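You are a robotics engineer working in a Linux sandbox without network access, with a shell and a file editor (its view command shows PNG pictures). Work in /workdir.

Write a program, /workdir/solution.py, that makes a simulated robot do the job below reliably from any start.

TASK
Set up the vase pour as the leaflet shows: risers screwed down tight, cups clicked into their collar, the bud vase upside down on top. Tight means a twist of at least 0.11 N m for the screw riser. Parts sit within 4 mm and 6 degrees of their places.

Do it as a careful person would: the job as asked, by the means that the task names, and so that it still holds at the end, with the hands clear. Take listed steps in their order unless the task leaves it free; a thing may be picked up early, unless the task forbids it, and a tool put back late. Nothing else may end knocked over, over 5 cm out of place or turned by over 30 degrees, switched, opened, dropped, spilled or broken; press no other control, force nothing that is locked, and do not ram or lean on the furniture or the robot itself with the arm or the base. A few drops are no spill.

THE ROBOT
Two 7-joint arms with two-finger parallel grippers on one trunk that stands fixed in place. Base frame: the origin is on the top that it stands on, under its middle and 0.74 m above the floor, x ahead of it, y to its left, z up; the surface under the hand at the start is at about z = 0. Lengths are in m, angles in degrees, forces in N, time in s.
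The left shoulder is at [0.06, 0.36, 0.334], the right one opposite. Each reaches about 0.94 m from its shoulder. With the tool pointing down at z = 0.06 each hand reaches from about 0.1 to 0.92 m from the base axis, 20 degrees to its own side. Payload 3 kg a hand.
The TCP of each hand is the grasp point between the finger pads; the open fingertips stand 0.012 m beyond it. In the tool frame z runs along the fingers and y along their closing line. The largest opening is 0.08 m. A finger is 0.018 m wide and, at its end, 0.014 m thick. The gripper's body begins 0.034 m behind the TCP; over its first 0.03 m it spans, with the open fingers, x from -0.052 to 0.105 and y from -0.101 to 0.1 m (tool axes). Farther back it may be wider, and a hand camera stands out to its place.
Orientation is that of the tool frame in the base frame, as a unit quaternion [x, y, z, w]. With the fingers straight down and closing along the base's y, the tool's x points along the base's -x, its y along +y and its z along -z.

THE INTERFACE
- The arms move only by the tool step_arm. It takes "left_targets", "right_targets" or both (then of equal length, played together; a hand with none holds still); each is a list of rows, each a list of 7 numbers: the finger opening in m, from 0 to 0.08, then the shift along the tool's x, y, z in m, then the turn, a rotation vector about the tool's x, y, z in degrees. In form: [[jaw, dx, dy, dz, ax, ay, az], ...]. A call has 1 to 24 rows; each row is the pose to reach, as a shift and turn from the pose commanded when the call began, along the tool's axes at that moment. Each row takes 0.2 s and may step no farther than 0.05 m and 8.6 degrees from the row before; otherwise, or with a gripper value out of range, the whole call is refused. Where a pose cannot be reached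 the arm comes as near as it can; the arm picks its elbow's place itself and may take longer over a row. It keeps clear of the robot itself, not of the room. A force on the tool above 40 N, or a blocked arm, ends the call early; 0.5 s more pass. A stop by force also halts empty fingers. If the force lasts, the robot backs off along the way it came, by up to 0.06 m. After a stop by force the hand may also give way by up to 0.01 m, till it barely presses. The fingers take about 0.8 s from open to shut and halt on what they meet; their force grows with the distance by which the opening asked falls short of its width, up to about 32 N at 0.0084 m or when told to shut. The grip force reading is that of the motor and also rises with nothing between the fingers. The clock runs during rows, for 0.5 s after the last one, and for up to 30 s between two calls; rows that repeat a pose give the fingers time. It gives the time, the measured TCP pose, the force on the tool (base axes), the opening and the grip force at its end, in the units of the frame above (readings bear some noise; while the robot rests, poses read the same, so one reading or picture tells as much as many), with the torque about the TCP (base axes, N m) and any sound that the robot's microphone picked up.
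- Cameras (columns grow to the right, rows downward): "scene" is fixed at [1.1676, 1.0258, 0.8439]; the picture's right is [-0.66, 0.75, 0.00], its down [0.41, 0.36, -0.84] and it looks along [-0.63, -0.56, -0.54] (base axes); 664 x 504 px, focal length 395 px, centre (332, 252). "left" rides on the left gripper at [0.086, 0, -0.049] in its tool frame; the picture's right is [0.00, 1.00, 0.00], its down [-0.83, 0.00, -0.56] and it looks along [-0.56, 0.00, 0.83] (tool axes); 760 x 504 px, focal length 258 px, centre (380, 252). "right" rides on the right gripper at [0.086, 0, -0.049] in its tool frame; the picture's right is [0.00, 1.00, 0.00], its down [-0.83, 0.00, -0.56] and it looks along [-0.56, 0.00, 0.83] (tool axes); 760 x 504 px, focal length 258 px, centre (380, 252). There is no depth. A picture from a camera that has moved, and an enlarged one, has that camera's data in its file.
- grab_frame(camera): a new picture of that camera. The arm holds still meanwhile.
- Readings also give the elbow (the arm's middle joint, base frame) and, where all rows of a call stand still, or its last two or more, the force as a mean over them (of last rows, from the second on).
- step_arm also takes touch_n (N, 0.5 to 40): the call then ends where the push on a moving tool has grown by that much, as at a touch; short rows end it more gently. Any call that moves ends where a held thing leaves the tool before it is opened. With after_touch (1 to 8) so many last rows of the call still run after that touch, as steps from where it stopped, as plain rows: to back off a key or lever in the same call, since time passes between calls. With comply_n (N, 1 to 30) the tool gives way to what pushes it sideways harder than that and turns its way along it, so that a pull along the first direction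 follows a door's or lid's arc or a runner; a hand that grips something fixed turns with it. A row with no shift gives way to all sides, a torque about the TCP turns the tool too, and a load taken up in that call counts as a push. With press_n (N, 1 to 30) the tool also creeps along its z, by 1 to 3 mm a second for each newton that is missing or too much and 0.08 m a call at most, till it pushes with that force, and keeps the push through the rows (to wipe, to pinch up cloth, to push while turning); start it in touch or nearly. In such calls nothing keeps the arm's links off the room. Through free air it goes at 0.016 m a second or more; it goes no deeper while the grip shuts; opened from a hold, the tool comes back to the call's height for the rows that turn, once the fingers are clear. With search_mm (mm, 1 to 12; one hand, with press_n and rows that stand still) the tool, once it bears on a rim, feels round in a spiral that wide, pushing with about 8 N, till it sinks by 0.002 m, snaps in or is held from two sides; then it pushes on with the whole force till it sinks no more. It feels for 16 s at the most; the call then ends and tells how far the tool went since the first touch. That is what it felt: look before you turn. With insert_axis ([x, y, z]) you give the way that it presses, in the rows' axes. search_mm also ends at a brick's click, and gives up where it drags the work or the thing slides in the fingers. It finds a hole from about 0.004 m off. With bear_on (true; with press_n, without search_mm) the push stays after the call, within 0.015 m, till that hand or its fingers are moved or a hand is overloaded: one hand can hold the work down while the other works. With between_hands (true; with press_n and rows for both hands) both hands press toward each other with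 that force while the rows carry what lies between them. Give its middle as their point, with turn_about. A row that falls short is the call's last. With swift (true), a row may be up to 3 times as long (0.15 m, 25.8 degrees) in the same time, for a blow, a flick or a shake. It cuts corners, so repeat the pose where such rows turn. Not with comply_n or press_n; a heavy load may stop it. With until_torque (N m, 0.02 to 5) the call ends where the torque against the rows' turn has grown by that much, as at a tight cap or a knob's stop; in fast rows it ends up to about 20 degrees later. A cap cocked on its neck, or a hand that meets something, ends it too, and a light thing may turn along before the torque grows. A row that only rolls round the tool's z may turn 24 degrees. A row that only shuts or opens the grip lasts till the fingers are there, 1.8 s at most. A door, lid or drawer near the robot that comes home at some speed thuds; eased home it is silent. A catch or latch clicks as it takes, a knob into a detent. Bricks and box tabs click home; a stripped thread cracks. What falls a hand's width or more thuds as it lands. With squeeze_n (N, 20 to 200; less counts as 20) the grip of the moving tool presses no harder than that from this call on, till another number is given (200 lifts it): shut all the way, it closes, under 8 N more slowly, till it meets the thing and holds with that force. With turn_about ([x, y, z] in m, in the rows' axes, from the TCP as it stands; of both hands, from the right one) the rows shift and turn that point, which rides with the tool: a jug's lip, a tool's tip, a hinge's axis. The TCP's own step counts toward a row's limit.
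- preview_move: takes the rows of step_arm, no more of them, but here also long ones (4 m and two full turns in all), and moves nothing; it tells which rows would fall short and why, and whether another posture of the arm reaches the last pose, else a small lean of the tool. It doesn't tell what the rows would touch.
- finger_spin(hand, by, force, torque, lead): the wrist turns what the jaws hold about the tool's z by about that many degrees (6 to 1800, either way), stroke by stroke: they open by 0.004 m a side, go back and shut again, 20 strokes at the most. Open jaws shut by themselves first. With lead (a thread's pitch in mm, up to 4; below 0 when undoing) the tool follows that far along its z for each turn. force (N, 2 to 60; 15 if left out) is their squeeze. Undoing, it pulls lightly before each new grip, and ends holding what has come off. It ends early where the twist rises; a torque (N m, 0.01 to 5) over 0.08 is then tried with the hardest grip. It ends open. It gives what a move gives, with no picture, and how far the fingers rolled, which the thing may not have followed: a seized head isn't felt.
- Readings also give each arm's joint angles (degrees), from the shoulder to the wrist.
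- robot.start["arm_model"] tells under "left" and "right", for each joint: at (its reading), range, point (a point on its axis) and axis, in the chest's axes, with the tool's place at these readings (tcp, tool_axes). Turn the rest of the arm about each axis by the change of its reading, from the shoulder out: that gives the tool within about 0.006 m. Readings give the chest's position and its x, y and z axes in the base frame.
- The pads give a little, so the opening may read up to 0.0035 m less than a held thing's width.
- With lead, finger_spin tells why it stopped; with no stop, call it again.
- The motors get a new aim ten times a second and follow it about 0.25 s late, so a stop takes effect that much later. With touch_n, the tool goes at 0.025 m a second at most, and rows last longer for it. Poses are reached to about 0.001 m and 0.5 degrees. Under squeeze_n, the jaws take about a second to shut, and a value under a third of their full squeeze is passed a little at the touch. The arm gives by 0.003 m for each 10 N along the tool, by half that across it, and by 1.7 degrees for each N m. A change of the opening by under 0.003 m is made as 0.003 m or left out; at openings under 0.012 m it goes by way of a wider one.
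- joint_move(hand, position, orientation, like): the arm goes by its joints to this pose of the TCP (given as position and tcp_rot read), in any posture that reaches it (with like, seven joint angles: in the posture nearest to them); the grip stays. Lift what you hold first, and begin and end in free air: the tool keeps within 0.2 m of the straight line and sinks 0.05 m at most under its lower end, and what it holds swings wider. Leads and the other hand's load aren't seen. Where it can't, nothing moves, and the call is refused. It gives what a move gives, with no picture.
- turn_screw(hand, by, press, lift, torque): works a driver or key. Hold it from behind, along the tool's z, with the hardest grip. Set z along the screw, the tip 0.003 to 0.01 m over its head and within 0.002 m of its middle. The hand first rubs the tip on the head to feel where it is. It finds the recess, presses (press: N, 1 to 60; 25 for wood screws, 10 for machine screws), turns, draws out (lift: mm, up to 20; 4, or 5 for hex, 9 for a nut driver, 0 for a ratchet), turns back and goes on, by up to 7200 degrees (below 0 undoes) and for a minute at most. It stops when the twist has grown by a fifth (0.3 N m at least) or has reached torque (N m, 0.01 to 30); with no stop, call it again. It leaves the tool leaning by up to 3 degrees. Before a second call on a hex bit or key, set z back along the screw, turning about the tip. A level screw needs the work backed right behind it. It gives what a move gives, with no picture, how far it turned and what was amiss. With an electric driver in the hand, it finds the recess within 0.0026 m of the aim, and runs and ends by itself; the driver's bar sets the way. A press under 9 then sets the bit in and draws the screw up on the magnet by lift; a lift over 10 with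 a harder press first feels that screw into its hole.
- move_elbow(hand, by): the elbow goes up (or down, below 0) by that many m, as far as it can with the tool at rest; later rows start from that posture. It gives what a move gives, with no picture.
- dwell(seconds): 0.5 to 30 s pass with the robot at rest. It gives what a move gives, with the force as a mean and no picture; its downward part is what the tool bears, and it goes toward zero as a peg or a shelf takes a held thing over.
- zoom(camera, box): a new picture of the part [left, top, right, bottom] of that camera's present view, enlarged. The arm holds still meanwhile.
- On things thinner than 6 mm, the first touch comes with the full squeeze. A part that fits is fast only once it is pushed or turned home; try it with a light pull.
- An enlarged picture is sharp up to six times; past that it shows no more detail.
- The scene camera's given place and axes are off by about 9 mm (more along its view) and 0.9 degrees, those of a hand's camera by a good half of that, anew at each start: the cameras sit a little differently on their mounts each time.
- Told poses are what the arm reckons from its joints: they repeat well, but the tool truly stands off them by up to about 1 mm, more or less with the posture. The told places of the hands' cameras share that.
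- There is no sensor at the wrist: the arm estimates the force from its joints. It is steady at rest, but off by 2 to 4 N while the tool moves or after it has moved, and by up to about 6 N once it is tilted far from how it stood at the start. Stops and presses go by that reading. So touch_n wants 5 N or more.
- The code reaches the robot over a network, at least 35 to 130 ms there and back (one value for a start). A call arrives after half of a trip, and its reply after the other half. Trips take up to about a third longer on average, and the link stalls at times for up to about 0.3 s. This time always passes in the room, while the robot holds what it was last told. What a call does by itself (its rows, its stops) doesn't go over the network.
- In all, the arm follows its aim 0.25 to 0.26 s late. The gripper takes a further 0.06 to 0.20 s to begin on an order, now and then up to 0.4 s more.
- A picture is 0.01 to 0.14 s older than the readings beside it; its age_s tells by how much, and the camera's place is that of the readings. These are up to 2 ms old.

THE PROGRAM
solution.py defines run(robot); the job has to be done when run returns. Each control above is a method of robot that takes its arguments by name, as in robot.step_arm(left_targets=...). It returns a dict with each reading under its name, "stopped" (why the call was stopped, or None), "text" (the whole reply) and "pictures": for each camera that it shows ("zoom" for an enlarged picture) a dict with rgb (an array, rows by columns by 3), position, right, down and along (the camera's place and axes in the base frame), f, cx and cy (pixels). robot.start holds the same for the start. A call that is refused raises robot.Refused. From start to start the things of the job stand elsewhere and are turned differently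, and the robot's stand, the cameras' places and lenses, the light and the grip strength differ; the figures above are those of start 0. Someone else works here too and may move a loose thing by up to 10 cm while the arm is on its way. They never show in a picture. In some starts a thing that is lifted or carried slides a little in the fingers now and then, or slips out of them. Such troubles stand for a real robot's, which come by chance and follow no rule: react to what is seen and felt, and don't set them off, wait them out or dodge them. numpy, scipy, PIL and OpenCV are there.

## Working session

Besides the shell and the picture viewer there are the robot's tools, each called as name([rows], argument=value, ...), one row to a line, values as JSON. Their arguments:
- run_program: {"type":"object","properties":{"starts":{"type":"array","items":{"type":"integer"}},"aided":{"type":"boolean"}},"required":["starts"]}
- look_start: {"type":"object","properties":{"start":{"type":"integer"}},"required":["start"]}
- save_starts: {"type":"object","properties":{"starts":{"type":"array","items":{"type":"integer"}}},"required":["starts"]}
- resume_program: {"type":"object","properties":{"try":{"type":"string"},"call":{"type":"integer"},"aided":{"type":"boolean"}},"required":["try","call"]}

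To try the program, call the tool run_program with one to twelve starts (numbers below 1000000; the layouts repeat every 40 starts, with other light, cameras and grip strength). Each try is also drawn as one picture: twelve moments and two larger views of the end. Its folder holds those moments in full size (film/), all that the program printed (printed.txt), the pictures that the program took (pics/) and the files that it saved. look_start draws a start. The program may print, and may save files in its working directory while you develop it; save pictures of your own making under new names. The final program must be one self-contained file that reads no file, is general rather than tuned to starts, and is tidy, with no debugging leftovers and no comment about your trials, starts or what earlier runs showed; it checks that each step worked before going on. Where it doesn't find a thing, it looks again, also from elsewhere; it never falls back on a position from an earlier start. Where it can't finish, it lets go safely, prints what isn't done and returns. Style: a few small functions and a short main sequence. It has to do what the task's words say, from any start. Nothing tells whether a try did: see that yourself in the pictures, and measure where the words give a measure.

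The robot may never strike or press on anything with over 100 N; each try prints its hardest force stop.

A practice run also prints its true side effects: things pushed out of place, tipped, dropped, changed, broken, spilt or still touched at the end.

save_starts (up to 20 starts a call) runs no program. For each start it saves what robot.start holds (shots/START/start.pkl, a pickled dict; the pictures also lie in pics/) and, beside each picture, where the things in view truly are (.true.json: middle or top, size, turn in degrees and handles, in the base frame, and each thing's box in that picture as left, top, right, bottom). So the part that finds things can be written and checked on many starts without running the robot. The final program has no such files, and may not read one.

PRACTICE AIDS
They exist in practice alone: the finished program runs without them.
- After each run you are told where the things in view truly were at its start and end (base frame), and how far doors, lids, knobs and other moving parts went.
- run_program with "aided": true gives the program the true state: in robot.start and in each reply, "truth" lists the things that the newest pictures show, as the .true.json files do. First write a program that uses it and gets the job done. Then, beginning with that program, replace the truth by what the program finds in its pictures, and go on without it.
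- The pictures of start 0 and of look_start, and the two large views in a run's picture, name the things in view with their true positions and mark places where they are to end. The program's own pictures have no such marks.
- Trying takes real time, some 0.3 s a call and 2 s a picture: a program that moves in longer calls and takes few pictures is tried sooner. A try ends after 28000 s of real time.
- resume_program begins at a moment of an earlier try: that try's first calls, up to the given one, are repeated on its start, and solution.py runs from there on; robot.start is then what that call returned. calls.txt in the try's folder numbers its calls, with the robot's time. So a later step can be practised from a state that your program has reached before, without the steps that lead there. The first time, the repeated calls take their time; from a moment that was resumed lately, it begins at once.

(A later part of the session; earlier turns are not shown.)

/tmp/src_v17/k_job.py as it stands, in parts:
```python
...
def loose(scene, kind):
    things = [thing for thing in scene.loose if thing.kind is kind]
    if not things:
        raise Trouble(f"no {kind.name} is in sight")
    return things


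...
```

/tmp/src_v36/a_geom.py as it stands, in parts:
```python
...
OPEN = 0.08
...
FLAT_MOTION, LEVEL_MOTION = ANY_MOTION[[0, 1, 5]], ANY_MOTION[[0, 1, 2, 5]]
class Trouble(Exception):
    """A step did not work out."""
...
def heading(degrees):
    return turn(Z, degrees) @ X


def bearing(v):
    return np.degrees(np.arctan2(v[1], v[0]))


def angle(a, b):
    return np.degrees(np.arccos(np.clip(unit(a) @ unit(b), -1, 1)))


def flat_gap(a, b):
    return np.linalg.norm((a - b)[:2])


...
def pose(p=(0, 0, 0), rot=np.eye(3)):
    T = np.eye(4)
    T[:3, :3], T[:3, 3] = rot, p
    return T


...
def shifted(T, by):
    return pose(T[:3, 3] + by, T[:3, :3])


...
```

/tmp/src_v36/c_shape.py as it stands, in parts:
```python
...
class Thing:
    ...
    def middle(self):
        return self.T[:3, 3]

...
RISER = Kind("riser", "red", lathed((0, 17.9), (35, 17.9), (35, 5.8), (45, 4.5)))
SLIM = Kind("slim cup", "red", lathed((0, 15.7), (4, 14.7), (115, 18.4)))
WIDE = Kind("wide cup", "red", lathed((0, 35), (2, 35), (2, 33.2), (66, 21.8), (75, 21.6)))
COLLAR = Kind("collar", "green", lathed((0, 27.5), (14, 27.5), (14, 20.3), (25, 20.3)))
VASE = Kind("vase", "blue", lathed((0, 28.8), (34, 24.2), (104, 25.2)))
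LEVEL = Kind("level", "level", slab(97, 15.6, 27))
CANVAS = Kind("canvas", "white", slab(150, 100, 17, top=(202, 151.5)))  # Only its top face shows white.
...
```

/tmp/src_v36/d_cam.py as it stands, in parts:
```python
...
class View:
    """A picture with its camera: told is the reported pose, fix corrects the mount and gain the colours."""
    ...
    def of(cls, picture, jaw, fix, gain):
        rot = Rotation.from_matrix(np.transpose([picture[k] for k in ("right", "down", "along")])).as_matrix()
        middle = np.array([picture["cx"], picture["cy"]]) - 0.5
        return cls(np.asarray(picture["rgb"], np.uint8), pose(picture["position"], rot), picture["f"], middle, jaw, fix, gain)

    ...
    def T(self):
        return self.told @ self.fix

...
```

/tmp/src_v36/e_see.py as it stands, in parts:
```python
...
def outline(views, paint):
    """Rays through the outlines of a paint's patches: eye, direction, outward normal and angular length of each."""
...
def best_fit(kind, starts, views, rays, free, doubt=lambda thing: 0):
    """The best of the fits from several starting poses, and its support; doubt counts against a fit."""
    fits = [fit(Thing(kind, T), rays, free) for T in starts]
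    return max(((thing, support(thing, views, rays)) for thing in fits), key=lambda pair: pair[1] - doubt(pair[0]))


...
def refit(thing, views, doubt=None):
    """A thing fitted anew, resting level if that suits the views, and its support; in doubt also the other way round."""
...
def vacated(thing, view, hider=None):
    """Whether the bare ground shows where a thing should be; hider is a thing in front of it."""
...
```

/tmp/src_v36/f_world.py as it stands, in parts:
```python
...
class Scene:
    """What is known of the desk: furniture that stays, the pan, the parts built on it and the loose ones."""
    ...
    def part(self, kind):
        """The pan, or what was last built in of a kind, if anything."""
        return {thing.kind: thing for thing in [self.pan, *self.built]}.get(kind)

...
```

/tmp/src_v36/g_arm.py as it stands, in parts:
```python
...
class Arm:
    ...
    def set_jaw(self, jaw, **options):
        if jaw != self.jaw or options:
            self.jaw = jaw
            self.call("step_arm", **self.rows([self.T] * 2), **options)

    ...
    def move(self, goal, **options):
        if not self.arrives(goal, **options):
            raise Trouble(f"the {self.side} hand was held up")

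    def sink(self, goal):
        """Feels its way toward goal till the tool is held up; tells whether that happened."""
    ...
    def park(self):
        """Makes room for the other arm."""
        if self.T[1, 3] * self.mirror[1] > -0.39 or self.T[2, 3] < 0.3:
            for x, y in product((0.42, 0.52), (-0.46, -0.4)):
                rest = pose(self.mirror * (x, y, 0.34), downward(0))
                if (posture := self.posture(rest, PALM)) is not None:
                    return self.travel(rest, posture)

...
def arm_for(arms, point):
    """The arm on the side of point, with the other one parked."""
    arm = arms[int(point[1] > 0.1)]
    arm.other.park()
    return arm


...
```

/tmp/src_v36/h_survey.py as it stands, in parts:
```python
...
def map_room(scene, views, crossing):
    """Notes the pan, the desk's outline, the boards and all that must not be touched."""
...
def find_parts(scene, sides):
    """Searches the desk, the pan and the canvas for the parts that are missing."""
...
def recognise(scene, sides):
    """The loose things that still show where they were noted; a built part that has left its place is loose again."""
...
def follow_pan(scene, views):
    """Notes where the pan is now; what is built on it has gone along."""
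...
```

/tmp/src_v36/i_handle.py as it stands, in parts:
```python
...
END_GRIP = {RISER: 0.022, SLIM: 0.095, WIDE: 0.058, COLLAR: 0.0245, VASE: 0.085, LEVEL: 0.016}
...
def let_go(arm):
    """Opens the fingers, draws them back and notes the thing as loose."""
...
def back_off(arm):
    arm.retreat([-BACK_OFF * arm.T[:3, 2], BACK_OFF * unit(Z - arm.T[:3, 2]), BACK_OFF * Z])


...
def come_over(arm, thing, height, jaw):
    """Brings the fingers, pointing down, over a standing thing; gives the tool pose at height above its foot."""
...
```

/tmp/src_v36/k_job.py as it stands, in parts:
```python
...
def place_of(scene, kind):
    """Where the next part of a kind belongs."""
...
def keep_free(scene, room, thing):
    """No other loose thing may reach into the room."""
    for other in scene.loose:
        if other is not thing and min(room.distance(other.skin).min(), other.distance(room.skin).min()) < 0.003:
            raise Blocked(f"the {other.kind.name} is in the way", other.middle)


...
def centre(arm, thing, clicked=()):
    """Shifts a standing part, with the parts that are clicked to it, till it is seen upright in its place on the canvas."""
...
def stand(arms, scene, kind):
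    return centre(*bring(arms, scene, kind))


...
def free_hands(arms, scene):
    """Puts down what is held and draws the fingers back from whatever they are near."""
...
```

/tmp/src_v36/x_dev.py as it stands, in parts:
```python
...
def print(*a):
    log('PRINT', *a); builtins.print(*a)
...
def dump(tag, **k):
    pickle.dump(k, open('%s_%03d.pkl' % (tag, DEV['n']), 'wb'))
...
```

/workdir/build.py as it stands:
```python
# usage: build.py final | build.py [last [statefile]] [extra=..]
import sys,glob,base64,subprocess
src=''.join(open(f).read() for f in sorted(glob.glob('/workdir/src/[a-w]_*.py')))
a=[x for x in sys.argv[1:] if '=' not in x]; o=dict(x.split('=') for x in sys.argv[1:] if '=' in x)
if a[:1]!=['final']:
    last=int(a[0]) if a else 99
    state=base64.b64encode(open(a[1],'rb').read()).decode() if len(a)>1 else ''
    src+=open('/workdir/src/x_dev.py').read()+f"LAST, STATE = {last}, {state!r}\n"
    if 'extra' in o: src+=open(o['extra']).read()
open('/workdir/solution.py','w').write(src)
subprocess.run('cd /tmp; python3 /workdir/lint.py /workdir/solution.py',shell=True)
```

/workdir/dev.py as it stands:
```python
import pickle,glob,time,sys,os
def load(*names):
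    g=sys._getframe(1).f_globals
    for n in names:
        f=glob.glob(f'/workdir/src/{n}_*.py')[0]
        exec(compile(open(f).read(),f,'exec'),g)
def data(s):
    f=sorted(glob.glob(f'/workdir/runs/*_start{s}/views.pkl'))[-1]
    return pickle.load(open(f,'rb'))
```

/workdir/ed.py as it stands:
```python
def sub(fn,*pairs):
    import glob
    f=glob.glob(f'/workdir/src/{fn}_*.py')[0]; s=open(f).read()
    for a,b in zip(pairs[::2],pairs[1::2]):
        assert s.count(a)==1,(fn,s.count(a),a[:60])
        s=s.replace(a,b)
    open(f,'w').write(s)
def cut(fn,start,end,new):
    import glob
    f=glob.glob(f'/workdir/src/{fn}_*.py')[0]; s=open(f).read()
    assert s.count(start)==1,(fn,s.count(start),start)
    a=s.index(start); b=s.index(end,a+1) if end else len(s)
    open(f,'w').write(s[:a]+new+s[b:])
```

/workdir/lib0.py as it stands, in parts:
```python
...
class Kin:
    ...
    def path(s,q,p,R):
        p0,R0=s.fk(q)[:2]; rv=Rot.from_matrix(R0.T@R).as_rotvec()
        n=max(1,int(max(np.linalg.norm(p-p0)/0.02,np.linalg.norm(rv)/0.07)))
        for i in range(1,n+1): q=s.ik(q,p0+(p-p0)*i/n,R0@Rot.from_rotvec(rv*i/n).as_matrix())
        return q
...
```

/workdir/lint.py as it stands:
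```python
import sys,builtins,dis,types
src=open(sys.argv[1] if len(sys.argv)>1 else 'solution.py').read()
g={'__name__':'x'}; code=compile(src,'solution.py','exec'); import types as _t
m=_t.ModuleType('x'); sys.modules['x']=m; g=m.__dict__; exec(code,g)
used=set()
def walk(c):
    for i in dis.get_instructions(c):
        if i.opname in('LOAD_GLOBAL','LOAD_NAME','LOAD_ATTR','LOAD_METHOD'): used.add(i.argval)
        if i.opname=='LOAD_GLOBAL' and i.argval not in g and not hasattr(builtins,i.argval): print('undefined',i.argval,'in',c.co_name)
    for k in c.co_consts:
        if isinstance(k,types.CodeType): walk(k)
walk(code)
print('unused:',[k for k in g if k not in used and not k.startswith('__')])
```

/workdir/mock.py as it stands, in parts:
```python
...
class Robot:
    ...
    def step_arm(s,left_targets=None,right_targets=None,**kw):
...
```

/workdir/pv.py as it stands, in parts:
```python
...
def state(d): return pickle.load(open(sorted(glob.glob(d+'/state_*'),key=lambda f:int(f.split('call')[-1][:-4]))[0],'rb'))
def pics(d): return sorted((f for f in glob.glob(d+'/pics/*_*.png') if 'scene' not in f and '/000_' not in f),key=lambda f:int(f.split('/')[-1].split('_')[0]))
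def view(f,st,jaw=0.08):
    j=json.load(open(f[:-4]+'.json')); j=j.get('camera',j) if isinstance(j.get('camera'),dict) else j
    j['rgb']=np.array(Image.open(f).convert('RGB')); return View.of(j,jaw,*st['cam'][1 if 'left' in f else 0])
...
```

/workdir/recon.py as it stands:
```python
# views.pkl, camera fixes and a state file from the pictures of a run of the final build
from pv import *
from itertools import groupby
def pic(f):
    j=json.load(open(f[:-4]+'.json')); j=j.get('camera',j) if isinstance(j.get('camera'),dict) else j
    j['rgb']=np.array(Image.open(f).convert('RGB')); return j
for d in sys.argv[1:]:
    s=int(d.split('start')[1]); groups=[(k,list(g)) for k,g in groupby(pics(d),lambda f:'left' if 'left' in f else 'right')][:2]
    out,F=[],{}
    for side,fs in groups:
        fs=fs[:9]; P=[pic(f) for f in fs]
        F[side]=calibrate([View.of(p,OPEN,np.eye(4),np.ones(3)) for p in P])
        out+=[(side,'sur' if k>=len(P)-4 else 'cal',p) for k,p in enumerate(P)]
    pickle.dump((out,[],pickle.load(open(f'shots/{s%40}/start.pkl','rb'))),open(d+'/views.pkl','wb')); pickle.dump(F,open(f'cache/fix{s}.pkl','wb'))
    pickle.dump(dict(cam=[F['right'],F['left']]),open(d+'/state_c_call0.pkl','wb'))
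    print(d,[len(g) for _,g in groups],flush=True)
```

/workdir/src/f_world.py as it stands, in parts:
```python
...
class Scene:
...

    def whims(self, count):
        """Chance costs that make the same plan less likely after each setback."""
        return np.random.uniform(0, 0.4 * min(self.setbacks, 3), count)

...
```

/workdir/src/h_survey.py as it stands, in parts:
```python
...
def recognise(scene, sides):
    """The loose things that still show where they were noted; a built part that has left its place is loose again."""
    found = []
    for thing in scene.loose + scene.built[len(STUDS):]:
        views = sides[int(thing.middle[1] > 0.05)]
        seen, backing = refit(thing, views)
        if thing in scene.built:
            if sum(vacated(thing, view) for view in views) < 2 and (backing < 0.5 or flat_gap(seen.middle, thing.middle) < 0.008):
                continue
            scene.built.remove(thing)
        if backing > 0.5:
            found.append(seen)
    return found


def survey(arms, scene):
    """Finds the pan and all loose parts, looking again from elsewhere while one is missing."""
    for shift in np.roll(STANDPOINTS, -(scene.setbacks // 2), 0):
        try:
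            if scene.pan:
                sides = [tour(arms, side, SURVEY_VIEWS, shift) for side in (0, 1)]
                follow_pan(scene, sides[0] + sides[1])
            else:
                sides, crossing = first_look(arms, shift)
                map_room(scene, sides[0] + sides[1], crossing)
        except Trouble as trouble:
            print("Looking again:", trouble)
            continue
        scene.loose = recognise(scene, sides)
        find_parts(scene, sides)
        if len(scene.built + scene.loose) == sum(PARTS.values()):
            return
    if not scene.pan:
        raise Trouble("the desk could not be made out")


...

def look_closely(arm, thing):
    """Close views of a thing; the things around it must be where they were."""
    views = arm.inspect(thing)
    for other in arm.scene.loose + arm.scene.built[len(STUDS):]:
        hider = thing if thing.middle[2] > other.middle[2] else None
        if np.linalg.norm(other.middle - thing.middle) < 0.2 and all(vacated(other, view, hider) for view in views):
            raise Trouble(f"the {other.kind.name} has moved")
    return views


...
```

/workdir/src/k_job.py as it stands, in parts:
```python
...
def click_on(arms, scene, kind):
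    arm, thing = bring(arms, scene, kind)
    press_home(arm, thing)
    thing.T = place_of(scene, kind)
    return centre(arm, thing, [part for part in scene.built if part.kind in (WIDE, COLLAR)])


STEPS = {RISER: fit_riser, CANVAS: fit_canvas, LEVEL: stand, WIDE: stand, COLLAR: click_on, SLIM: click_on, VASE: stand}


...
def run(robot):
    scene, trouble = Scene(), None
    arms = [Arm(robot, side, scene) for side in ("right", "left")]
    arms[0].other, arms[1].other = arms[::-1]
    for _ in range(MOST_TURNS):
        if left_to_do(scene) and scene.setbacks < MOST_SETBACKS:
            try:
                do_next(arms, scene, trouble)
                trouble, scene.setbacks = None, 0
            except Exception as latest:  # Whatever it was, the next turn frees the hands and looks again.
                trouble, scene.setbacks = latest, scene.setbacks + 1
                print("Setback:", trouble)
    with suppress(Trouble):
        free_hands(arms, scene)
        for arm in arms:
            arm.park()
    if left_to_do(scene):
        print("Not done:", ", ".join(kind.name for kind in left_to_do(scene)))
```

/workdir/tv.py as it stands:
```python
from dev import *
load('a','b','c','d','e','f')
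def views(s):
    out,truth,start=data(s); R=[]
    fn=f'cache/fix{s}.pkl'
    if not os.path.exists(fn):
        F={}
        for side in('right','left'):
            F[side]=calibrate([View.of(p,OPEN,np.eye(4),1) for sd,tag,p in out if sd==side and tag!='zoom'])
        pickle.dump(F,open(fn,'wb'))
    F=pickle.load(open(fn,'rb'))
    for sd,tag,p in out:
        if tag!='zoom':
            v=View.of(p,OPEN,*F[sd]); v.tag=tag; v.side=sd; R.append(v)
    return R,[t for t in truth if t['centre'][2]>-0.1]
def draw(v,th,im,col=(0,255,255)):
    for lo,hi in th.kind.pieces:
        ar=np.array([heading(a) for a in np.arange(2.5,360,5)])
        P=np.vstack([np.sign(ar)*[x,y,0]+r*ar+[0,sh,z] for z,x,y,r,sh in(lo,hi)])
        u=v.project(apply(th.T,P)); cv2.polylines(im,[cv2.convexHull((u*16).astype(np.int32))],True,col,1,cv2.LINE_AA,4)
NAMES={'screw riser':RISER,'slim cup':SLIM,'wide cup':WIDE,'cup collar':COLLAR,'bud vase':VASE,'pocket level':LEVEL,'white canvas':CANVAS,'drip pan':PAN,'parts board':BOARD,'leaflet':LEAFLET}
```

View /workdir/m.png

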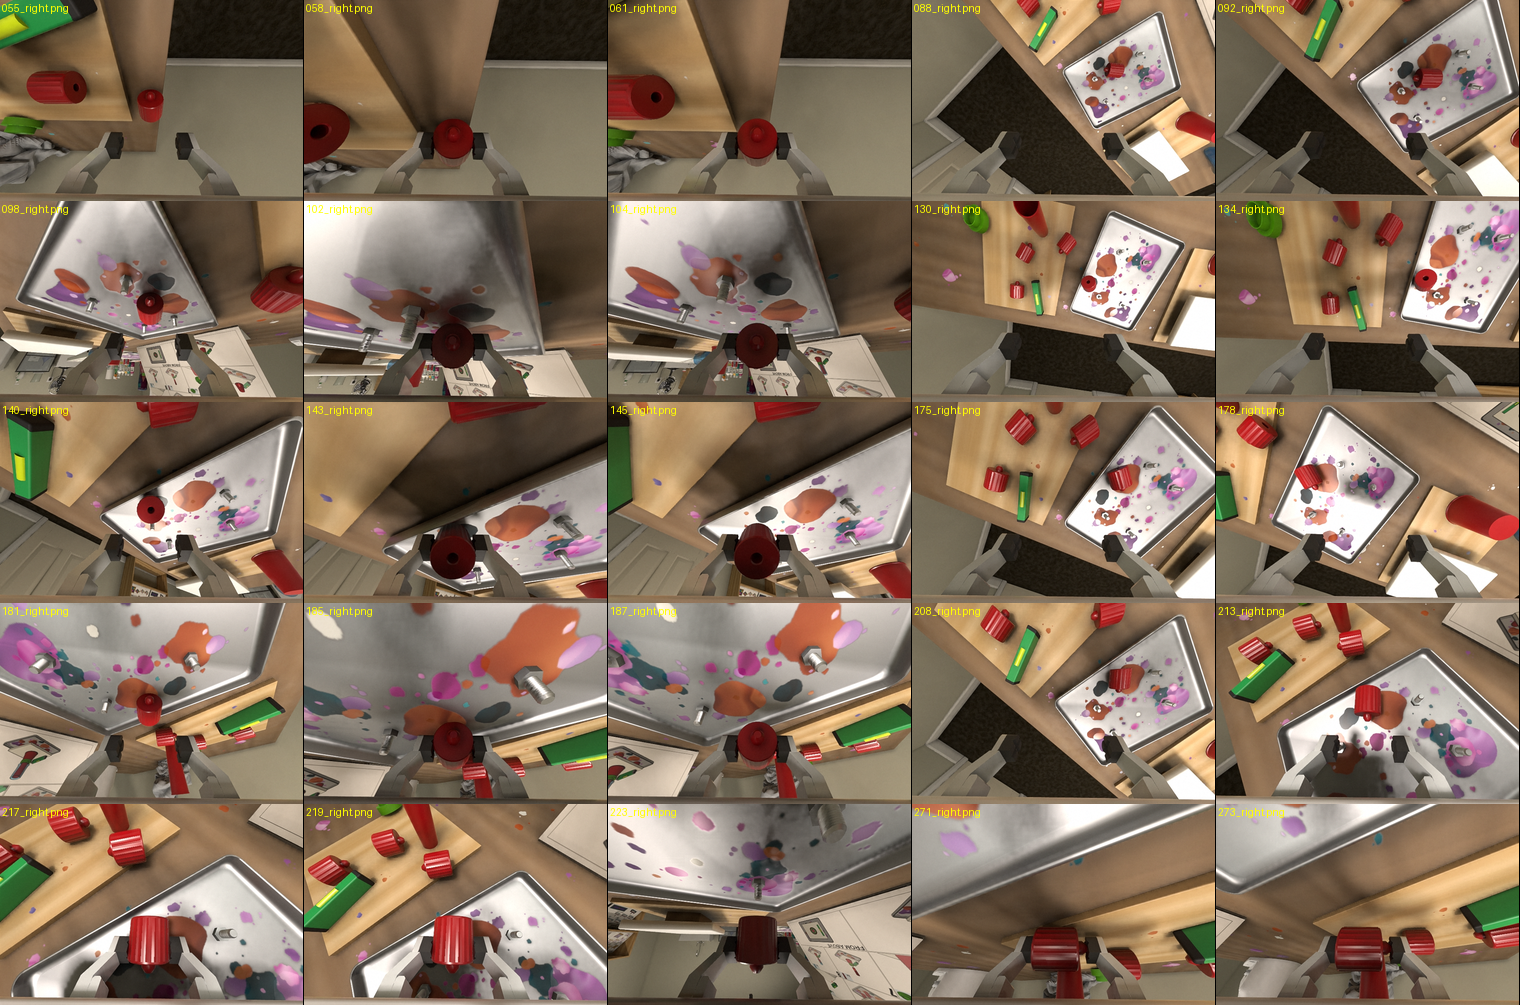

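```bash
cd /workdir; sed -n '48,56p;84,90p;120,126p;157,163p;234,241p' runs/046_start136/calls.txt | tr '\n' ';'; cat > solution.py <<'EOF'
import numpy as np
from scipy.spatial.transform import Rotation as R
def show(tag, r, robot):
    p = robot.grab_frame(camera='right')
    rot = R.from_quat(r['right_tcp_rot']).as_matrix(); pos = np.array(r['right_position'])
    t = min((t for t in p['truth'] if t['name'] == 'screw riser'), key=lambda t: np.linalg.norm(t['centre'] - pos))
    print(tag, 'w %.1f f %.1f' % (r['right_width'] * 1000, r['right_finger_force']), 'in tool', np.round((t['centre'] - pos) @ rot * 1000, 1), 'tilt', t['tilt'], r['stopped'], flush=True)
def run(robot):
    r = robot.start; show('start', r, robot)
    print(r['right_position'], np.round(R.from_quat(r['right_tcp_rot']).as_matrix(), 2).tolist())
    up = R.from_quat(r['right_tcp_rot']).as_matrix()[2]
    for k in range(6):
        s = 1 if k % 2 == 0 else -1
        r = robot.step_arm(right_targets=[[0, *(up * 0.004 * s * i), 0, 3.0 * i * s, 0] for i in range(1, 13)]); show(k, r, robot)
        up = R.from_quat(r['right_tcp_rot']).as_matrix()[2]
EOF
```

```text
48 82.3 s grab_frame;49 83.5 s step_arm;50 83.5 s grab_frame;51 86.0 s step_arm;52 91.4 s step_arm;53 93.5 s step_arm;54 95.1 s step_arm;55 97.2 s joint_move;56 97.3 s grab_frame;84 134.7 s grab_frame;85 136.0 s step_arm;86 136.0 s grab_frame;87 138.9 s step_arm;88 140.6 s step_arm;89 145.2 s joint_move;90 145.2 s grab_frame;120 183.9 s grab_frame;121 185.0 s step_arm;122 185.1 s grab_frame;123 188.0 s step_arm;124 189.8 s step_arm;125 191.8 s joint_move;126 191.9 s grab_frame;157 235.7 s grab_frame;158 236.9 s step_arm;159 236.9 s grab_frame;160 239.8 s step_arm;161 241.3 s step_arm;162 246.9 s joint_move;163 247.0 s grab_frame;234 522.8 s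 grab_frame;235 523.9 s step_arm;236 524.0 s grab_frame;237 528.2 s step_arm;238 529.4 s step_arm;239 531.0 s step_arm;240 537.1 s joint_move;241 537.2 s grab_frame;
```

resume_program(try="046_start136", call=86, aided=true)

```text
start 136: the program ran to its end; ended at 155 s after 13 calls; force stops 0; side effects: vp riser3 is still touched; picture: runs/047_start136/film.png
truly, at the start (base frame, m): drip pan middle [0.579, -0.055, 0.014], turned -9.0 degrees; white canvas middle [0.651, 0.228, 0.045], turned 94.0 degrees; pocket level middle [0.672, -0.277, 0.023], turned 15.0 degrees; wide cup middle [0.482, 0.195, 0.047], turned 166.0 degrees; bud vase middle [0.46, 0.404, 0.027], turned 179.0 degrees; screw riser middle [0.657, -0.336, 0.026], turned -88.0 degrees; screw riser middle [0.557, -0.319, 0.026], turned -114.0 degrees; screw riser middle [0.762, -0.374, 0.017], turned -179.0 degrees; screw riser middle [0.526, -0.226, 0.026], turned 60.0 degrees; cup collar middle [0.508, -0.448, 0.02], turned 16.0 degrees; slim cup middle [0.5, -0.29, 0.067], turned 90.0 degrees; parts board middle [0.58, -0.33, 0.005], turned 90.0 degrees; parts board middle [0.601, 0.225, 0.025], turned 94.0 degrees; paint-stained t-shirt middle [0.34, -0.585, 0.054], its own corners (two of the hem, then the upper outer ends) [[0.319, -0.679, 0.002], [0.323, -0.642, 0.001], [0.418, -0.683, 0.021], [0.356, -0.68, 0.002]], the middle of its top edge [0.339, -0.536, 0.099], 12% lying open; leaflet middle [0.249, 0.043, 0.133], turned 91.0 degrees
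truly, at the end (base frame, m): drip pan middle [0.579, -0.055, 0.014], turned -9.0 degrees; white canvas middle [0.651, 0.228, 0.045], turned 94.0 degrees; pocket level middle [0.672, -0.277, 0.023], turned 15.0 degrees; wide cup middle [0.482, 0.195, 0.047], turned 166.0 degrees; bud vase middle [0.46, 0.404, 0.027], turned 179.0 degrees; screw riser middle [0.657, -0.336, 0.026], turned -88.0 degrees; screw riser middle [0.557, -0.319, 0.026], turned -114.0 degrees; screw riser middle [0.584, -0.086, 0.029], turned -59.0 degrees; screw riser middle [0.526, -0.226, 0.026], turned 60.0 degrees; slim cup middle [0.5, -0.29, 0.067], turned 90.0 degrees; parts board middle [0.58, -0.33, 0.005], turned 90.0 degrees; parts board middle [0.601, 0.225, 0.025], turned 94.0 degrees; leaflet middle [0.249, 0.043, 0.133], turned 91.0 degrees
start w 35.1 f 41.7 in tool [-4.  -0.4  5.1] tilt 90 None
[0.5946, -0.1003, 0.0562] [[0.65, -0.71, -0.26], [-0.66, -0.7, 0.27], [-0.38, -0.0, -0.92]]
0 w 5.5 f 0.1 in tool [-31.4  -1.   70.4] tilt 0 stopped in row 12 (right hand): the held thing left the tool; the commanded pose is now the measured one
1 w 0.0 f 33.1 in tool [-2.2 -1.4 33.7] tilt 0 None
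2 w 0.0 f 32.7 in tool [-31.5  -1.1  70.6] tilt 0 None
3 w 0.0 f 32.7 in tool [-3.2 -1.  33.4] tilt 0 None
4 w 0.0 f 32.7 in tool [-33.   -1.3  70.8] tilt 0 None
5 w 0.0 f 32.4 in tool [-5.5 -1.3 33. ] tilt 0 None
```

```bash
cd /workdir; cp /tmp/solution_v36.py solution.py
```

```text
(no output)
```

```bash
cd /workdir; sed -n '/^def refit/,/^def lacks/p;/^def best_fit/,/^def [a-z]*(/p' src/e_see.py | head -90; python3 recon.py runs/046_start154; cat > t68.py <<'EOF'
from pv import *
d='runs/046_start154'; st=state(d)
for lo,hi in((628,634),(637,643)):
  vs=[view(f,st) for f in pics(d) if lo<=int(f.split('/')[-1].split('_')[0])<=hi]
  for kind,z in((WIDE,0.102),(COLLAR,0.142)):
    s0,b=refit(Thing(kind,pose((0.494,0.012,z))),vs); print(kind.name,s0.middle.round(4),'%.2f tilt %.1f'%(b,angle(s0.axis,Z)),[vacated(Thing(kind,pose((0.494,0.012,z))),v) for v in vs])
    for r in(0.02,0.03,0.045):
        out=[]
        for a in range(0,360,60):
            s,b=refit(Thing(kind,pose(s0.middle+r*heading(a))),vs); out.append('%.0f/%.2f'%(np.linalg.norm(s.middle-s0.middle)*1000,b))
        print('   ',r,*out)
EOF
python3 t68.py
```

```text
def best_fit(kind, starts, views, rays, free, doubt=lambda thing: 0):
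    """The best of the fits from several starting poses, and its support; doubt counts against a fit."""
    fits = [fit(Thing(kind, T), rays, free) for T in starts]
    return max(((thing, support(thing, views, rays)) for thing in fits), key=lambda pair: pair[1] - doubt(pair[0]))


def settled(thing):
def refit(thing, views, doubt=None):
    """A thing fitted anew, resting level if that suits the views, and its support; in doubt also the other way round."""
    kind, rays = thing.kind, outline(views, thing.kind.paint)
    if doubt and kind.round:
        best, backing = best_fit(kind, [thing.T, thing.T @ FLIP], views, rays, ANY_MOTION,
                                 lambda fitted: doubt(fitted) + 0.04 * (fitted.axis @ thing.axis < 0))
    else:
        best, backing = best_fit(kind, [thing.T], views, rays, ANY_MOTION)
    level, level_backing = best_fit(kind, [settled(best)], views, rays, LEVEL_MOTION)
    share = (0.85 if angle(best.axis, level.axis) < 6 else 0.96) if kind.round else 0.94
    return (level, level_backing) if level_backing > share * backing else (best, backing)


def lacks_vial(level, views):
runs/046_start154 [8, 8]
wide cup [0.5144 0.005  0.1018] 0.48 tilt 0.0 [np.True_, np.True_, np.True_, np.True_]
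    0.02 0/0.48 0/0.48 0/0.48 0/0.48 0/0.48 0/0.48
    0.03 0/0.48 0/0.48 0/0.48 0/0.48 0/0.49 0/0.48
    0.045 62/0.02 69/0.06 61/0.03 47/0.02 65/0.08 59/0.12
collar [0.5143 0.0045 0.1427] 0.83 tilt 0.0 [np.True_, np.True_, np.True_, np.True_]
    0.02 0/0.83 0/0.83 0/0.83 0/0.83 0/0.83 0/0.83
    0.03 45/0.10 0/0.83 0/0.83 0/0.83 0/0.84 0/0.83
    0.045 46/0.10 45/0.05 54/0.00 53/0.00 47/0.04 55/0.11
wide cup [0.5142 0.0037 0.1028] 0.48 tilt 0.0 [np.False_, np.True_, np.True_, np.True_]
    0.02 0/0.49 0/0.49 0/0.49 0/0.48 0/0.49 0/0.49
    0.03 0/0.49 0/0.49 0/0.49 0/0.49 0/0.49 0/0.48
    0.045 57/0.01 59/0.16 64/0.08 47/0.04 51/0.05 53/0.06
collar [0.5142 0.003  0.1425] 0.82 tilt 0.0 [np.False_, np.True_, np.True_, np.True_]
    0.02 0/0.81 0/0.81 0/0.81 0/0.81 0/0.81 0/0.81
    0.03 25/0.05 4/0.63 0/0.81 0/0.81 0/0.81 0/0.81
    0.045 51/0.09 60/0.13 56/0.06 54/0.00 50/0.00 59/0.00
```

```bash
cd /workdir; cat > /tmp/e.py <<'EOF'
import sys; sys.path.insert(0,'/workdir')
from ed import *
sub('f','''    def whims(self, count):''','''    def stack(self):
        """The cups and their collar, as far as they are built, from the bottom up."""
        return [self.part(kind) for kind in (WIDE, COLLAR, SLIM) if self.part(kind)]

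    def whims(self, count):''')
sub('h','''            if sum(vacated(thing, view) for view in views) < 2 and (backing < 0.5 or flat_gap(seen.middle, thing.middle) < 0.008):
                continue
''','''            moved = backing > 0.5 and (flat_gap(seen.middle, thing.middle) > 0.008 or abs(seen.axis @ thing.axis) < 0.9)
            if not moved and sum(vacated(thing, view) for view in views) < 2:
                continue
''',
'''                follow_pan(scene, sides[0] + sides[1])
''','''                follow_pan(scene, sides[0] + sides[1])
                follow_stack(scene, sides[0])
''',
'''def look_closely(arm, thing):''','''def follow_stack(scene, views):
    """Notes where the stacked parts stand if they have only slid on the canvas; they are shifted back as one, later."""
    for thing in scene.stack():
        starts = [thing.T, *(shifted(thing.T, 0.035 * heading(way)) for way in range(0, 360, 60))]
        seen, backing = best_fit(thing.kind, starts, views, outline(views, thing.kind.paint), FLAT_MOTION)
        if backing > 0.4:
            thing.T = seen.T


def look_closely(arm, thing):''')
sub('k','''    return centre(arm, thing, [part for part in scene.built if part.kind in (WIDE, COLLAR)])


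STEPS = {RISER: fit_riser, CANVAS: fit_canvas, LEVEL: stand, WIDE: stand, COLLAR: click_on, SLIM: click_on, VASE: stand}
''','''    return centre(arm, thing, scene.stack())


def cover(arms, scene, kind):
    """Sets the vase over the stack, which first goes back to the middle if it has slid."""
    wide, collar, slim = scene.stack()
    if flat_gap(collar.middle, place_of(scene, WIDE)[:3, 3]) > 0.0035:
        keep_free(scene, slim, slim)
        centre(arm_for(arms, slim.middle), slim, (wide, collar))
    return stand(arms, scene, kind)


STEPS = {RISER: fit_riser, CANVAS: fit_canvas, LEVEL: stand, WIDE: stand, COLLAR: click_on, SLIM: click_on, VASE: cover}
''',
'''def run(robot):''','''def withdraw(arms, scene):
    """Ends with empty hands that are clear of the work; what cannot be set aside is let down where it is."""
    with suppress(Trouble):
        free_hands(arms, scene)
    for arm in arms:
        with suppress(Trouble):
            if arm.held:
                arm.sink(shifted(arm.T, -Z * arm.T[2, 3]))
                let_go(arm)
            arm.park()


def run(robot):''',
'''    with suppress(Trouble):
        free_hands(arms, scene)
        for arm in arms:
            arm.park()
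    if left''','''    withdraw(arms, scene)
    if left''')
EOF
python3 /tmp/e.py; cat > t69.py <<'EOF'
from pv import *
d='runs/046_start154'; out,_,start=pickle.load(open(d+'/views.pkl','rb')); F=pickle.load(open('cache/fix154.pkl','rb'))
st=dict(cam=[F['right'],F['left']]); P=pics(d); num=lambda f:int(f.split('/')[-1].split('_')[0])
print([(sd,tag) for sd,tag,p in out])
sides=[[View.of(p,OPEN,*F[sd]) for sd,tag,p in out if sd==side and tag=='sur'] for side in('right','left')]
sc=Scene(); map_room(sc,sides[0]+sides[1],[View.of(p,OPEN,*F[sd]) for sd,tag,p in out if tag=='cal']); find_parts(sc,sides)
sides=[[view(f,st) for f in P if lo<=num(f)<=hi] for lo,hi in((628,634),(637,643))]
follow_pan(sc,sides[0]+sides[1]); print(sc.pan.middle,bearing(sc.pan.T[:3,0]))
for k in [RISER]*4+[CANVAS,LEVEL,WIDE,COLLAR]:
    th=next(t for t in sc.loose if t.kind is k); th.T=place_of(sc,k)
    if k is RISER: th.T[2,3]=0.035
    sc.loose.remove(th); sc.built.append(th)
def tt(t): return (t.kind.name, t.T, t.kind.half)
st.update(pan=sc.pan.T,desk=sc.desk,studs=sc.studs,block=sc.block,**{k:[tt(t) for t in getattr(sc,k)] for k in('fixed','boards','built','loose')})
pickle.dump(st,open('/tmp/st154.pkl','wb'))
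follow_stack(sc,sides[0]); sc.loose=recognise(sc,sides); find_parts(sc,sides)
print([(t.kind.name,t.middle.round(3).tolist()) for t in sc.built[4:]]); print([(t.kind.name,t.middle.round(3).tolist()) for t in sc.loose])
EOF
python3 t69.py
```

```text
[('right', 'cal'), ('right', 'cal'), ('right', 'cal'), ('right', 'cal'), ('right', 'sur'), ('right', 'sur'), ('right', 'sur'), ('right', 'sur'), ('left', 'cal'), ('left', 'cal'), ('left', 'cal'), ('left', 'cal'), ('left', 'sur'), ('left', 'sur'), ('left', 'sur'), ('left', 'sur')]
[0.4939002  0.01161358 0.01      ] -174.0588835179039
[('canvas', [0.494, 0.012, 0.056]), ('level', [0.573, 0.02, 0.078]), ('wide cup', [0.514, 0.005, 0.102]), ('collar', [0.514, 0.004, 0.144])]
[('vase', [0.405, 0.514, 0.053]), ('slim cup', [0.558, -0.295, 0.027])]
```

```bash
cd /workdir; cat > xc5.py <<'EOF'
_cover = cover
def cover2(arms, scene, kind):
    if not DEV['k']:
        DEV['k'] = 1; arm, slim = arms[0], scene.part(SLIM)
        tool = come_over(arm, slim, END_GRIP[SLIM] + 0.003, 0.052); arm.move(tool, touch_n=8); arm.set_jaw(0, squeeze_n=20)
        arm.move(shifted(tool, (-0.02, 0.022, 0.001)), step=0.003); arm.set_jaw(0.052); back_off(arm)
        raise Trouble('TEST shifted')
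    return _cover(arms, scene, kind)
STEPS[VASE] = cover2
EOF
python3 build.py 99 /tmp/st154.pkl extra=xc5.py
```

```text
unused: []
```

resume_program(try="046_start154", call=584, aided=true)

```text
start 154: the program ran to its end; ended at 2149 s after 286 calls; force stops 0; side effects: none; picture: runs/048_start154/film.png
truly, at the start (base frame, m): drip pan middle [0.495, 0.016, 0.014], turned -171.0 degrees; white canvas middle [0.596, 0.342, 0.045], turned 98.0 degrees; pocket level middle [0.697, -0.181, 0.008], turned 84.0 degrees; wide cup middle [0.329, 0.3, 0.038], turned -69.0 degrees; bud vase middle [0.443, 0.268, 0.061], turned 40.0 degrees; screw riser middle [0.527, -0.22, 0.026], turned 120.0 degrees; screw riser middle [0.435, -0.233, 0.026], turned -133.0 degrees; screw riser middle [0.618, -0.358, 0.026], turned -92.0 degrees; screw riser middle [0.581, -0.289, 0.026], turned 21.0 degrees; cup collar middle [0.502, -0.388, 0.022], turned 34.0 degrees; slim cup middle [0.605, -0.209, 0.026], turned 25.0 degrees; parts board middle [0.527, -0.287, 0.005], turned 90.0 degrees; parts board middle [0.547, 0.335, 0.025], turned 98.0 degrees; paint-stained t-shirt middle [0.29, -0.535, 0.054], its own corners (two of the hem, then the upper outer ends) [[0.269, -0.629, 0.002], [0.273, -0.592, 0.001], [0.368, -0.633, 0.021], [0.306, -0.63, 0.002]], the middle of its top edge [0.289, -0.486, 0.099], 12% lying open; leaflet middle [0.198, -0.026, 0.133], turned 87.0 degrees
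truly, at the end (base frame, m): drip pan middle [0.494, 0.012, 0.014], turned -174.0 degrees; white canvas middle [0.495, 0.012, 0.057], turned -174.0 degrees; pocket level middle [0.575, 0.021, 0.079], turned -84.0 degrees; wide cup middle [0.493, 0.013, 0.102], turned -23.0 degrees; bud vase middle [0.493, 0.012, 0.214], turned 150.0 degrees; screw riser middle [0.561, -0.02, 0.035], turned 105.0 degrees; screw riser middle [0.434, -0.033, 0.035], turned 41.0 degrees; cup collar middle [0.493, 0.013, 0.142], turned 49.0 degrees; slim cup middle [0.493, 0.013, 0.201], turned -90.0 degrees; paint-stained t-shirt middle [0.29, -0.535, 0.054], its own corners (two of the hem, then the upper outer ends) [[0.269, -0.629, 0.002], [0.273, -0.592, 0.001], [0.368, -0.633, 0.021], [0.306, -0.63, 0.002]], the middle of its top edge [0.289, -0.486, 0.099], 12% lying open; parts board middle [0.547, 0.335, 0.025], turned 98.0 degrees; parts board middle [0.528, -0.287, 0.005], turned 90.0 degrees
Setback: the slim cup has moved
Setback: the slim cup has slid in the fingers
Setback: TEST shifted
Setback: the vase has slid in the fingers
```

```bash
cd /workdir; python3 build.py final; grep -v "^[0-9|]* *\(step_arm\|joint_move\|dwell\)" runs/048_start154/log.txt | cut -c1-170 | grep -v "^     " | head -70
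```

```text
unused: ['run']
0|0 === STEP 9 slim cup cpu 2
4|1647 refit collar [515.0 3.9 142.9] tilt 0.0 yaw -65.1 | err [1.0 -0.1 0.9] tilt 0 yaw 49.0 sup 0.81 moved [21.1 -7.7 -0.6]
8|1651 PRINT Setback: the slim cup has moved
8|1651 === STEP 9 slim cup cpu 3
24|1671 pan pan [493.8 11.8 10.0] tilt 0.0 yaw -174.1 | err [-0.2 -0.2 -0.0] tilt 0 yaw -174.0
24|1671 refit vase [442.7 266.6 61.4] tilt 179.1 yaw -166.8 | err [36.7 -249.4 9.4] tilt 0 yaw 39.0 sup 0.00 moved [0.0 0.0 0.0]
24|1671 refit slim cup [595.7 -211.7 54.6] tilt 88.6 yaw -70.2 | err [38.7 64.3 28.6] tilt 89 yaw 2.0 sup 0.01 moved [-9.8 -1.8 28.0]
24|1671 refit canvas [494.8 11.9 56.7] tilt 0.0 yaw -173.4 | err [0.8 -0.1 -0.3] tilt 0 yaw -174.0 sup 0.80 moved [1.1 0.2 0.7]
24|1671 refit level [575.1 19.3 80.2] tilt 0.0 yaw -84.5 | err [0.1 -1.7 1.2] tilt 0 yaw -84.0 sup 0.76 moved [1.6 -0.7 1.7]
24|1671 refit wide cup [514.6 4.1 102.8] tilt 0.0 yaw -112.5 | err [0.6 0.1 0.8] tilt 0 yaw -24.0 sup 0.60 moved [0.0 -0.1 0.3]
24|1671 refit collar [514.4 4.1 142.7] tilt 0.0 yaw -57.3 | err [0.4 0.1 0.7] tilt 0 yaw 49.0 sup 0.82 moved [-0.0 0.1 -0.2]
24|1671 survey 
28|1678 refit collar [514.8 3.8 143.2] tilt 0.0 yaw -7.0 | err [0.8 -0.2 1.2] tilt 0 yaw 49.0 sup 0.77 moved [0.3 -0.1 0.3]
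32|1684 refit slim cup [557.7 -277.0 26.0] tilt 88.6 yaw -88.9 | err [0.7 -1.0 0.0] tilt 89 yaw 2.0 sup 0.94 moved [-0.4 15.9 -1.0]
32|1684 plan right slim cup tool tilt 29 cam z -0.48 pitch 60 at [558.0 -291.0 29.0]
40|1702 hold slim cup d 0.0 [0.0 0.0 0.0] rot 0 TRUE slide [-0.6 -0.5 0.7] off [-1.8 -0.5 1.4] tilt 89
45|1714 hold slim cup d 1.8 [-4.3 0.0 -7.8] rot -9 TRUE slide [0.4 0.6 -0.5] off [2.9 0.1 8.7] tilt 0
48|1720 lowered, above goal 11.3
50|1738 lowered, above goal 6.8
51|1738 hold slim cup d 25.0 [-23.4 0.0 8.8] rot 0 TRUE slide [3.1 -0.3 3.9] off [29.4 -0.1 3.8] tilt 24
52|1740 PRINT Setback: the slim cup has slid in the fingers
52|1740 === STEP 9 slim cup cpu 14
60|1760 lowered, above goal -25.4
81|1788 pan pan [493.7 11.6 10.0] tilt 0.0 yaw -174.0 | err [-0.3 -0.4 -0.0] tilt 0 yaw -174.0
81|1788 refit vase [405.3 514.7 52.4] tilt 180.0 yaw -35.4 | err [-0.7 -1.3 0.4] tilt 0 yaw 39.0 sup 0.66 moved [0.1 0.8 -1.3]
81|1788 refit slim cup [577.2 -318.6 26.9] tilt 0.0 yaw -101.3 | err [17.2 1.4 0.9] tilt 89 yaw -145.0 sup 0.08 moved [-23.1 -8.3 -14.2]
81|1788 refit canvas [494.8 12.0 56.3] tilt 0.0 yaw -173.4 | err [0.8 -0.0 -0.7] tilt 0 yaw -174.0 sup 0.75 moved [1.0 0.5 0.3]
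81|1788 refit level [575.0 19.0 81.0] tilt 0.0 yaw -84.4 | err [0.0 -2.0 2.0] tilt 0 yaw -84.0 sup 0.58 moved [1.7 -0.9 2.5]
81|1788 refit wide cup [526.1 -10.8 101.9] tilt 0.0 yaw 66.1 | err [1.1 0.2 -0.1] tilt 0 yaw -24.0 sup 0.48 moved [0.0 0.5 -0.6]
81|1788 refit collar [525.7 -11.4 142.9] tilt 0.0 yaw -123.6 | err [0.7 -0.4 0.9] tilt 0 yaw 48.0 sup 0.85 moved [0.0 0.2 -0.3]
81|1788 survey 
86|1796 refit collar [525.8 -11.9 143.4] tilt 0.0 yaw 41.5 | err [0.8 -0.9 1.4] tilt 0 yaw 48.0 sup 0.85 moved [0.1 -0.4 0.3]
90|1800 refit slim cup [560.4 -320.8 26.2] tilt 88.6 yaw 120.3 | err [0.4 -0.8 0.2] tilt 89 yaw -145.0 sup 0.95 moved [-0.5 0.2 0.7]
90|1800 plan right slim cup tool tilt 21 cam z -0.36 pitch 67 at [553.5 -309.1 28.9]
100|1818 hold slim cup d 0.0 [0.0 0.0 0.0] rot 0 TRUE slide [-0.4 0.6 0.3] off [0.4 0.2 0.7] tilt 89
105|1830 hold slim cup d 1.0 [-1.0 0.0 0.0] rot 0 TRUE slide [0.5 0.3 -0.4] off [1.9 0.5 0.3] tilt 0
108|1837 lowered, above goal -1.7
118|1854 top at 259.6
129|1866 refit slim cup [526.3 -11.7 202.4] tilt 0.0 yaw 71.6 | err [0.3 -0.7 1.4] tilt 0 yaw -91.0 sup 0.66 moved [0.5 0.2 0.4]
138|1882 lowered, above goal -0.5
145|1889 refit slim cup [494.6 10.1 202.3] tilt 0.0 yaw -0.5 | err [0.6 -0.9 1.3] tilt 0 yaw -91.0 sup 0.65 moved [-0.2 -1.7 -0.2]
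145|1889 === STEP 10 vase cpu 25
152|1903 PRINT Setback: TEST shifted
152|1903 === STEP 10 vase cpu 25
154|1906    jmove  r [481.5 -200.1 322.6] w79.9 F[1.1, 2.0, 0.5]  OFF POSTURE [ 18.  -3.   0. 121.   7.  83.  16.] vs [27.8, -3.3, -9.7, 121.3, 6.2, 83.0, 16.3]
169|1923 pan pan [494.0 11.6 10.0] tilt 0.0 yaw -174.0 | err [-0.0 -0.4 -0.0] tilt 0 yaw -174.0
169|1923 refit vase [405.0 514.8 52.7] tilt 180.0 yaw -67.1 | err [-1.0 -1.2 0.7] tilt 0 yaw 39.0 sup 0.71 moved [-0.3 0.0 0.3]
169|1923 refit canvas [495.1 11.7 56.8] tilt 0.0 yaw -173.5 | err [0.1 -0.3 -0.2] tilt 0 yaw -174.0 sup 0.80 moved [0.7 -0.1 0.8]
169|1923 refit level [575.0 19.8 79.4] tilt 0.0 yaw -84.4 | err [-0.0 -1.2 0.4] tilt 0 yaw -84.0 sup 0.79 moved [1.5 -0.1 0.9]
169|1923 refit wide cup [473.5 34.5 102.4] tilt 0.0 yaw 13.5 | err [0.5 -0.5 0.4] tilt 0 yaw -24.0 sup 0.56 moved [0.0 0.3 -0.1]
169|1923 refit collar [473.5 34.2 142.6] tilt 0.0 yaw 9.6 | err [0.5 -0.8 0.6] tilt 0 yaw 49.0 sup 0.69 moved [-0.1 0.4 -0.9]
169|1923 refit slim cup [473.6 34.0 212.5] tilt 0.0 yaw -2.3 | err [0.6 -1.0 11.5] tilt 0 yaw -90.0 sup 0.90 moved [0.1 -0.2 10.3]
169|1923 survey 
173|1929 refit slim cup [473.9 34.2 203.2] tilt 0.0 yaw -6.9 | err [0.9 -0.8 2.2] tilt 0 yaw -90.0 sup 0.71 moved [0.3 0.1 1.0]
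182|1944 lowered, above goal 0.2
189|1952 refit slim cup [493.7 12.4 203.7] tilt 0.0 yaw -7.2 | err [0.7 -0.6 2.7] tilt 0 yaw -90.0 sup 0.66 moved [-0.6 0.8 0.5]
198|1968 refit collar [493.3 11.9 142.5] tilt 0.0 yaw 5.3 | err [0.3 -1.1 0.5] tilt 0 yaw 49.0 sup 0.70 moved [-0.9 0.4 -0.9]
201|1974    jmove  l [362.4 627.2 181.1] w79.5 F[0.4, -0.9, 2.0]  OFF POSTURE [-42.  -1.   0. 143.   1.  56.   2.] vs [-26.7, -1.6, -15.1, 142.7, 0.5, 55.6, 2.2]
202|1974 refit vase [405.3 515.1 52.1] tilt 180.0 yaw 108.6 | err [-0.7 -0.9 0.1] tilt 0 yaw 39.0 sup 0.75 moved [0.4 0.3 -0.6]
202|1974 plan left vase tool tilt 83 cam z 0.99 pitch 97 at [406.3 513.4 59.7]
211|1990 hold vase d 0.0 [0.0 0.0 0.0] rot 0 TRUE slide [0.6 -0.4 -0.4] off [-0.1 0.0 -0.2] tilt 0
216|2008 hold vase d 5.1 [5.0 0.0 -1.0] rot 0 TRUE slide [5.4 0.2 -2.0] off [0.3 0.2 -1.2] tilt 179
216|2008 PRINT Setback: the vase has slid in the fingers
216|2008 === STEP 10 vase cpu 35
221|2025 hold vase d 0.0 [0.0 0.0 0.0] rot 0 TRUE slide [0.1 -0.2 0.4] off [0.3 0.0 -0.8] tilt 91
224|2032 lowered, above goal -2.4
245|2061 pan pan [493.9 11.5 10.0] tilt 0.0 yaw -174.1 | err [-0.1 -0.5 -0.0] tilt 0 yaw -174.0
245|2061 refit vase [420.4 499.2 25.9] tilt 92.1 yaw -118.6 | err [0.4 -0.8 -1.1] tilt 89 yaw 151.0 sup 0.72 moved [-0.0 -1.4 0.0]
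245|2061 refit canvas [494.8 12.0 56.9] tilt 0.0 yaw -173.4 | err [-0.2 -0.0 -0.1] tilt 0 yaw -174.0 sup 0.67 moved [0.5 -0.3 0.9]
245|2061 refit level [575.0 19.8 80.1] tilt 4.4 yaw -84.5 | err [0.0 -1.2 1.1] tilt 0 yaw -84.0 sup 0.83 moved [1.6 -0.0 1.6]
```

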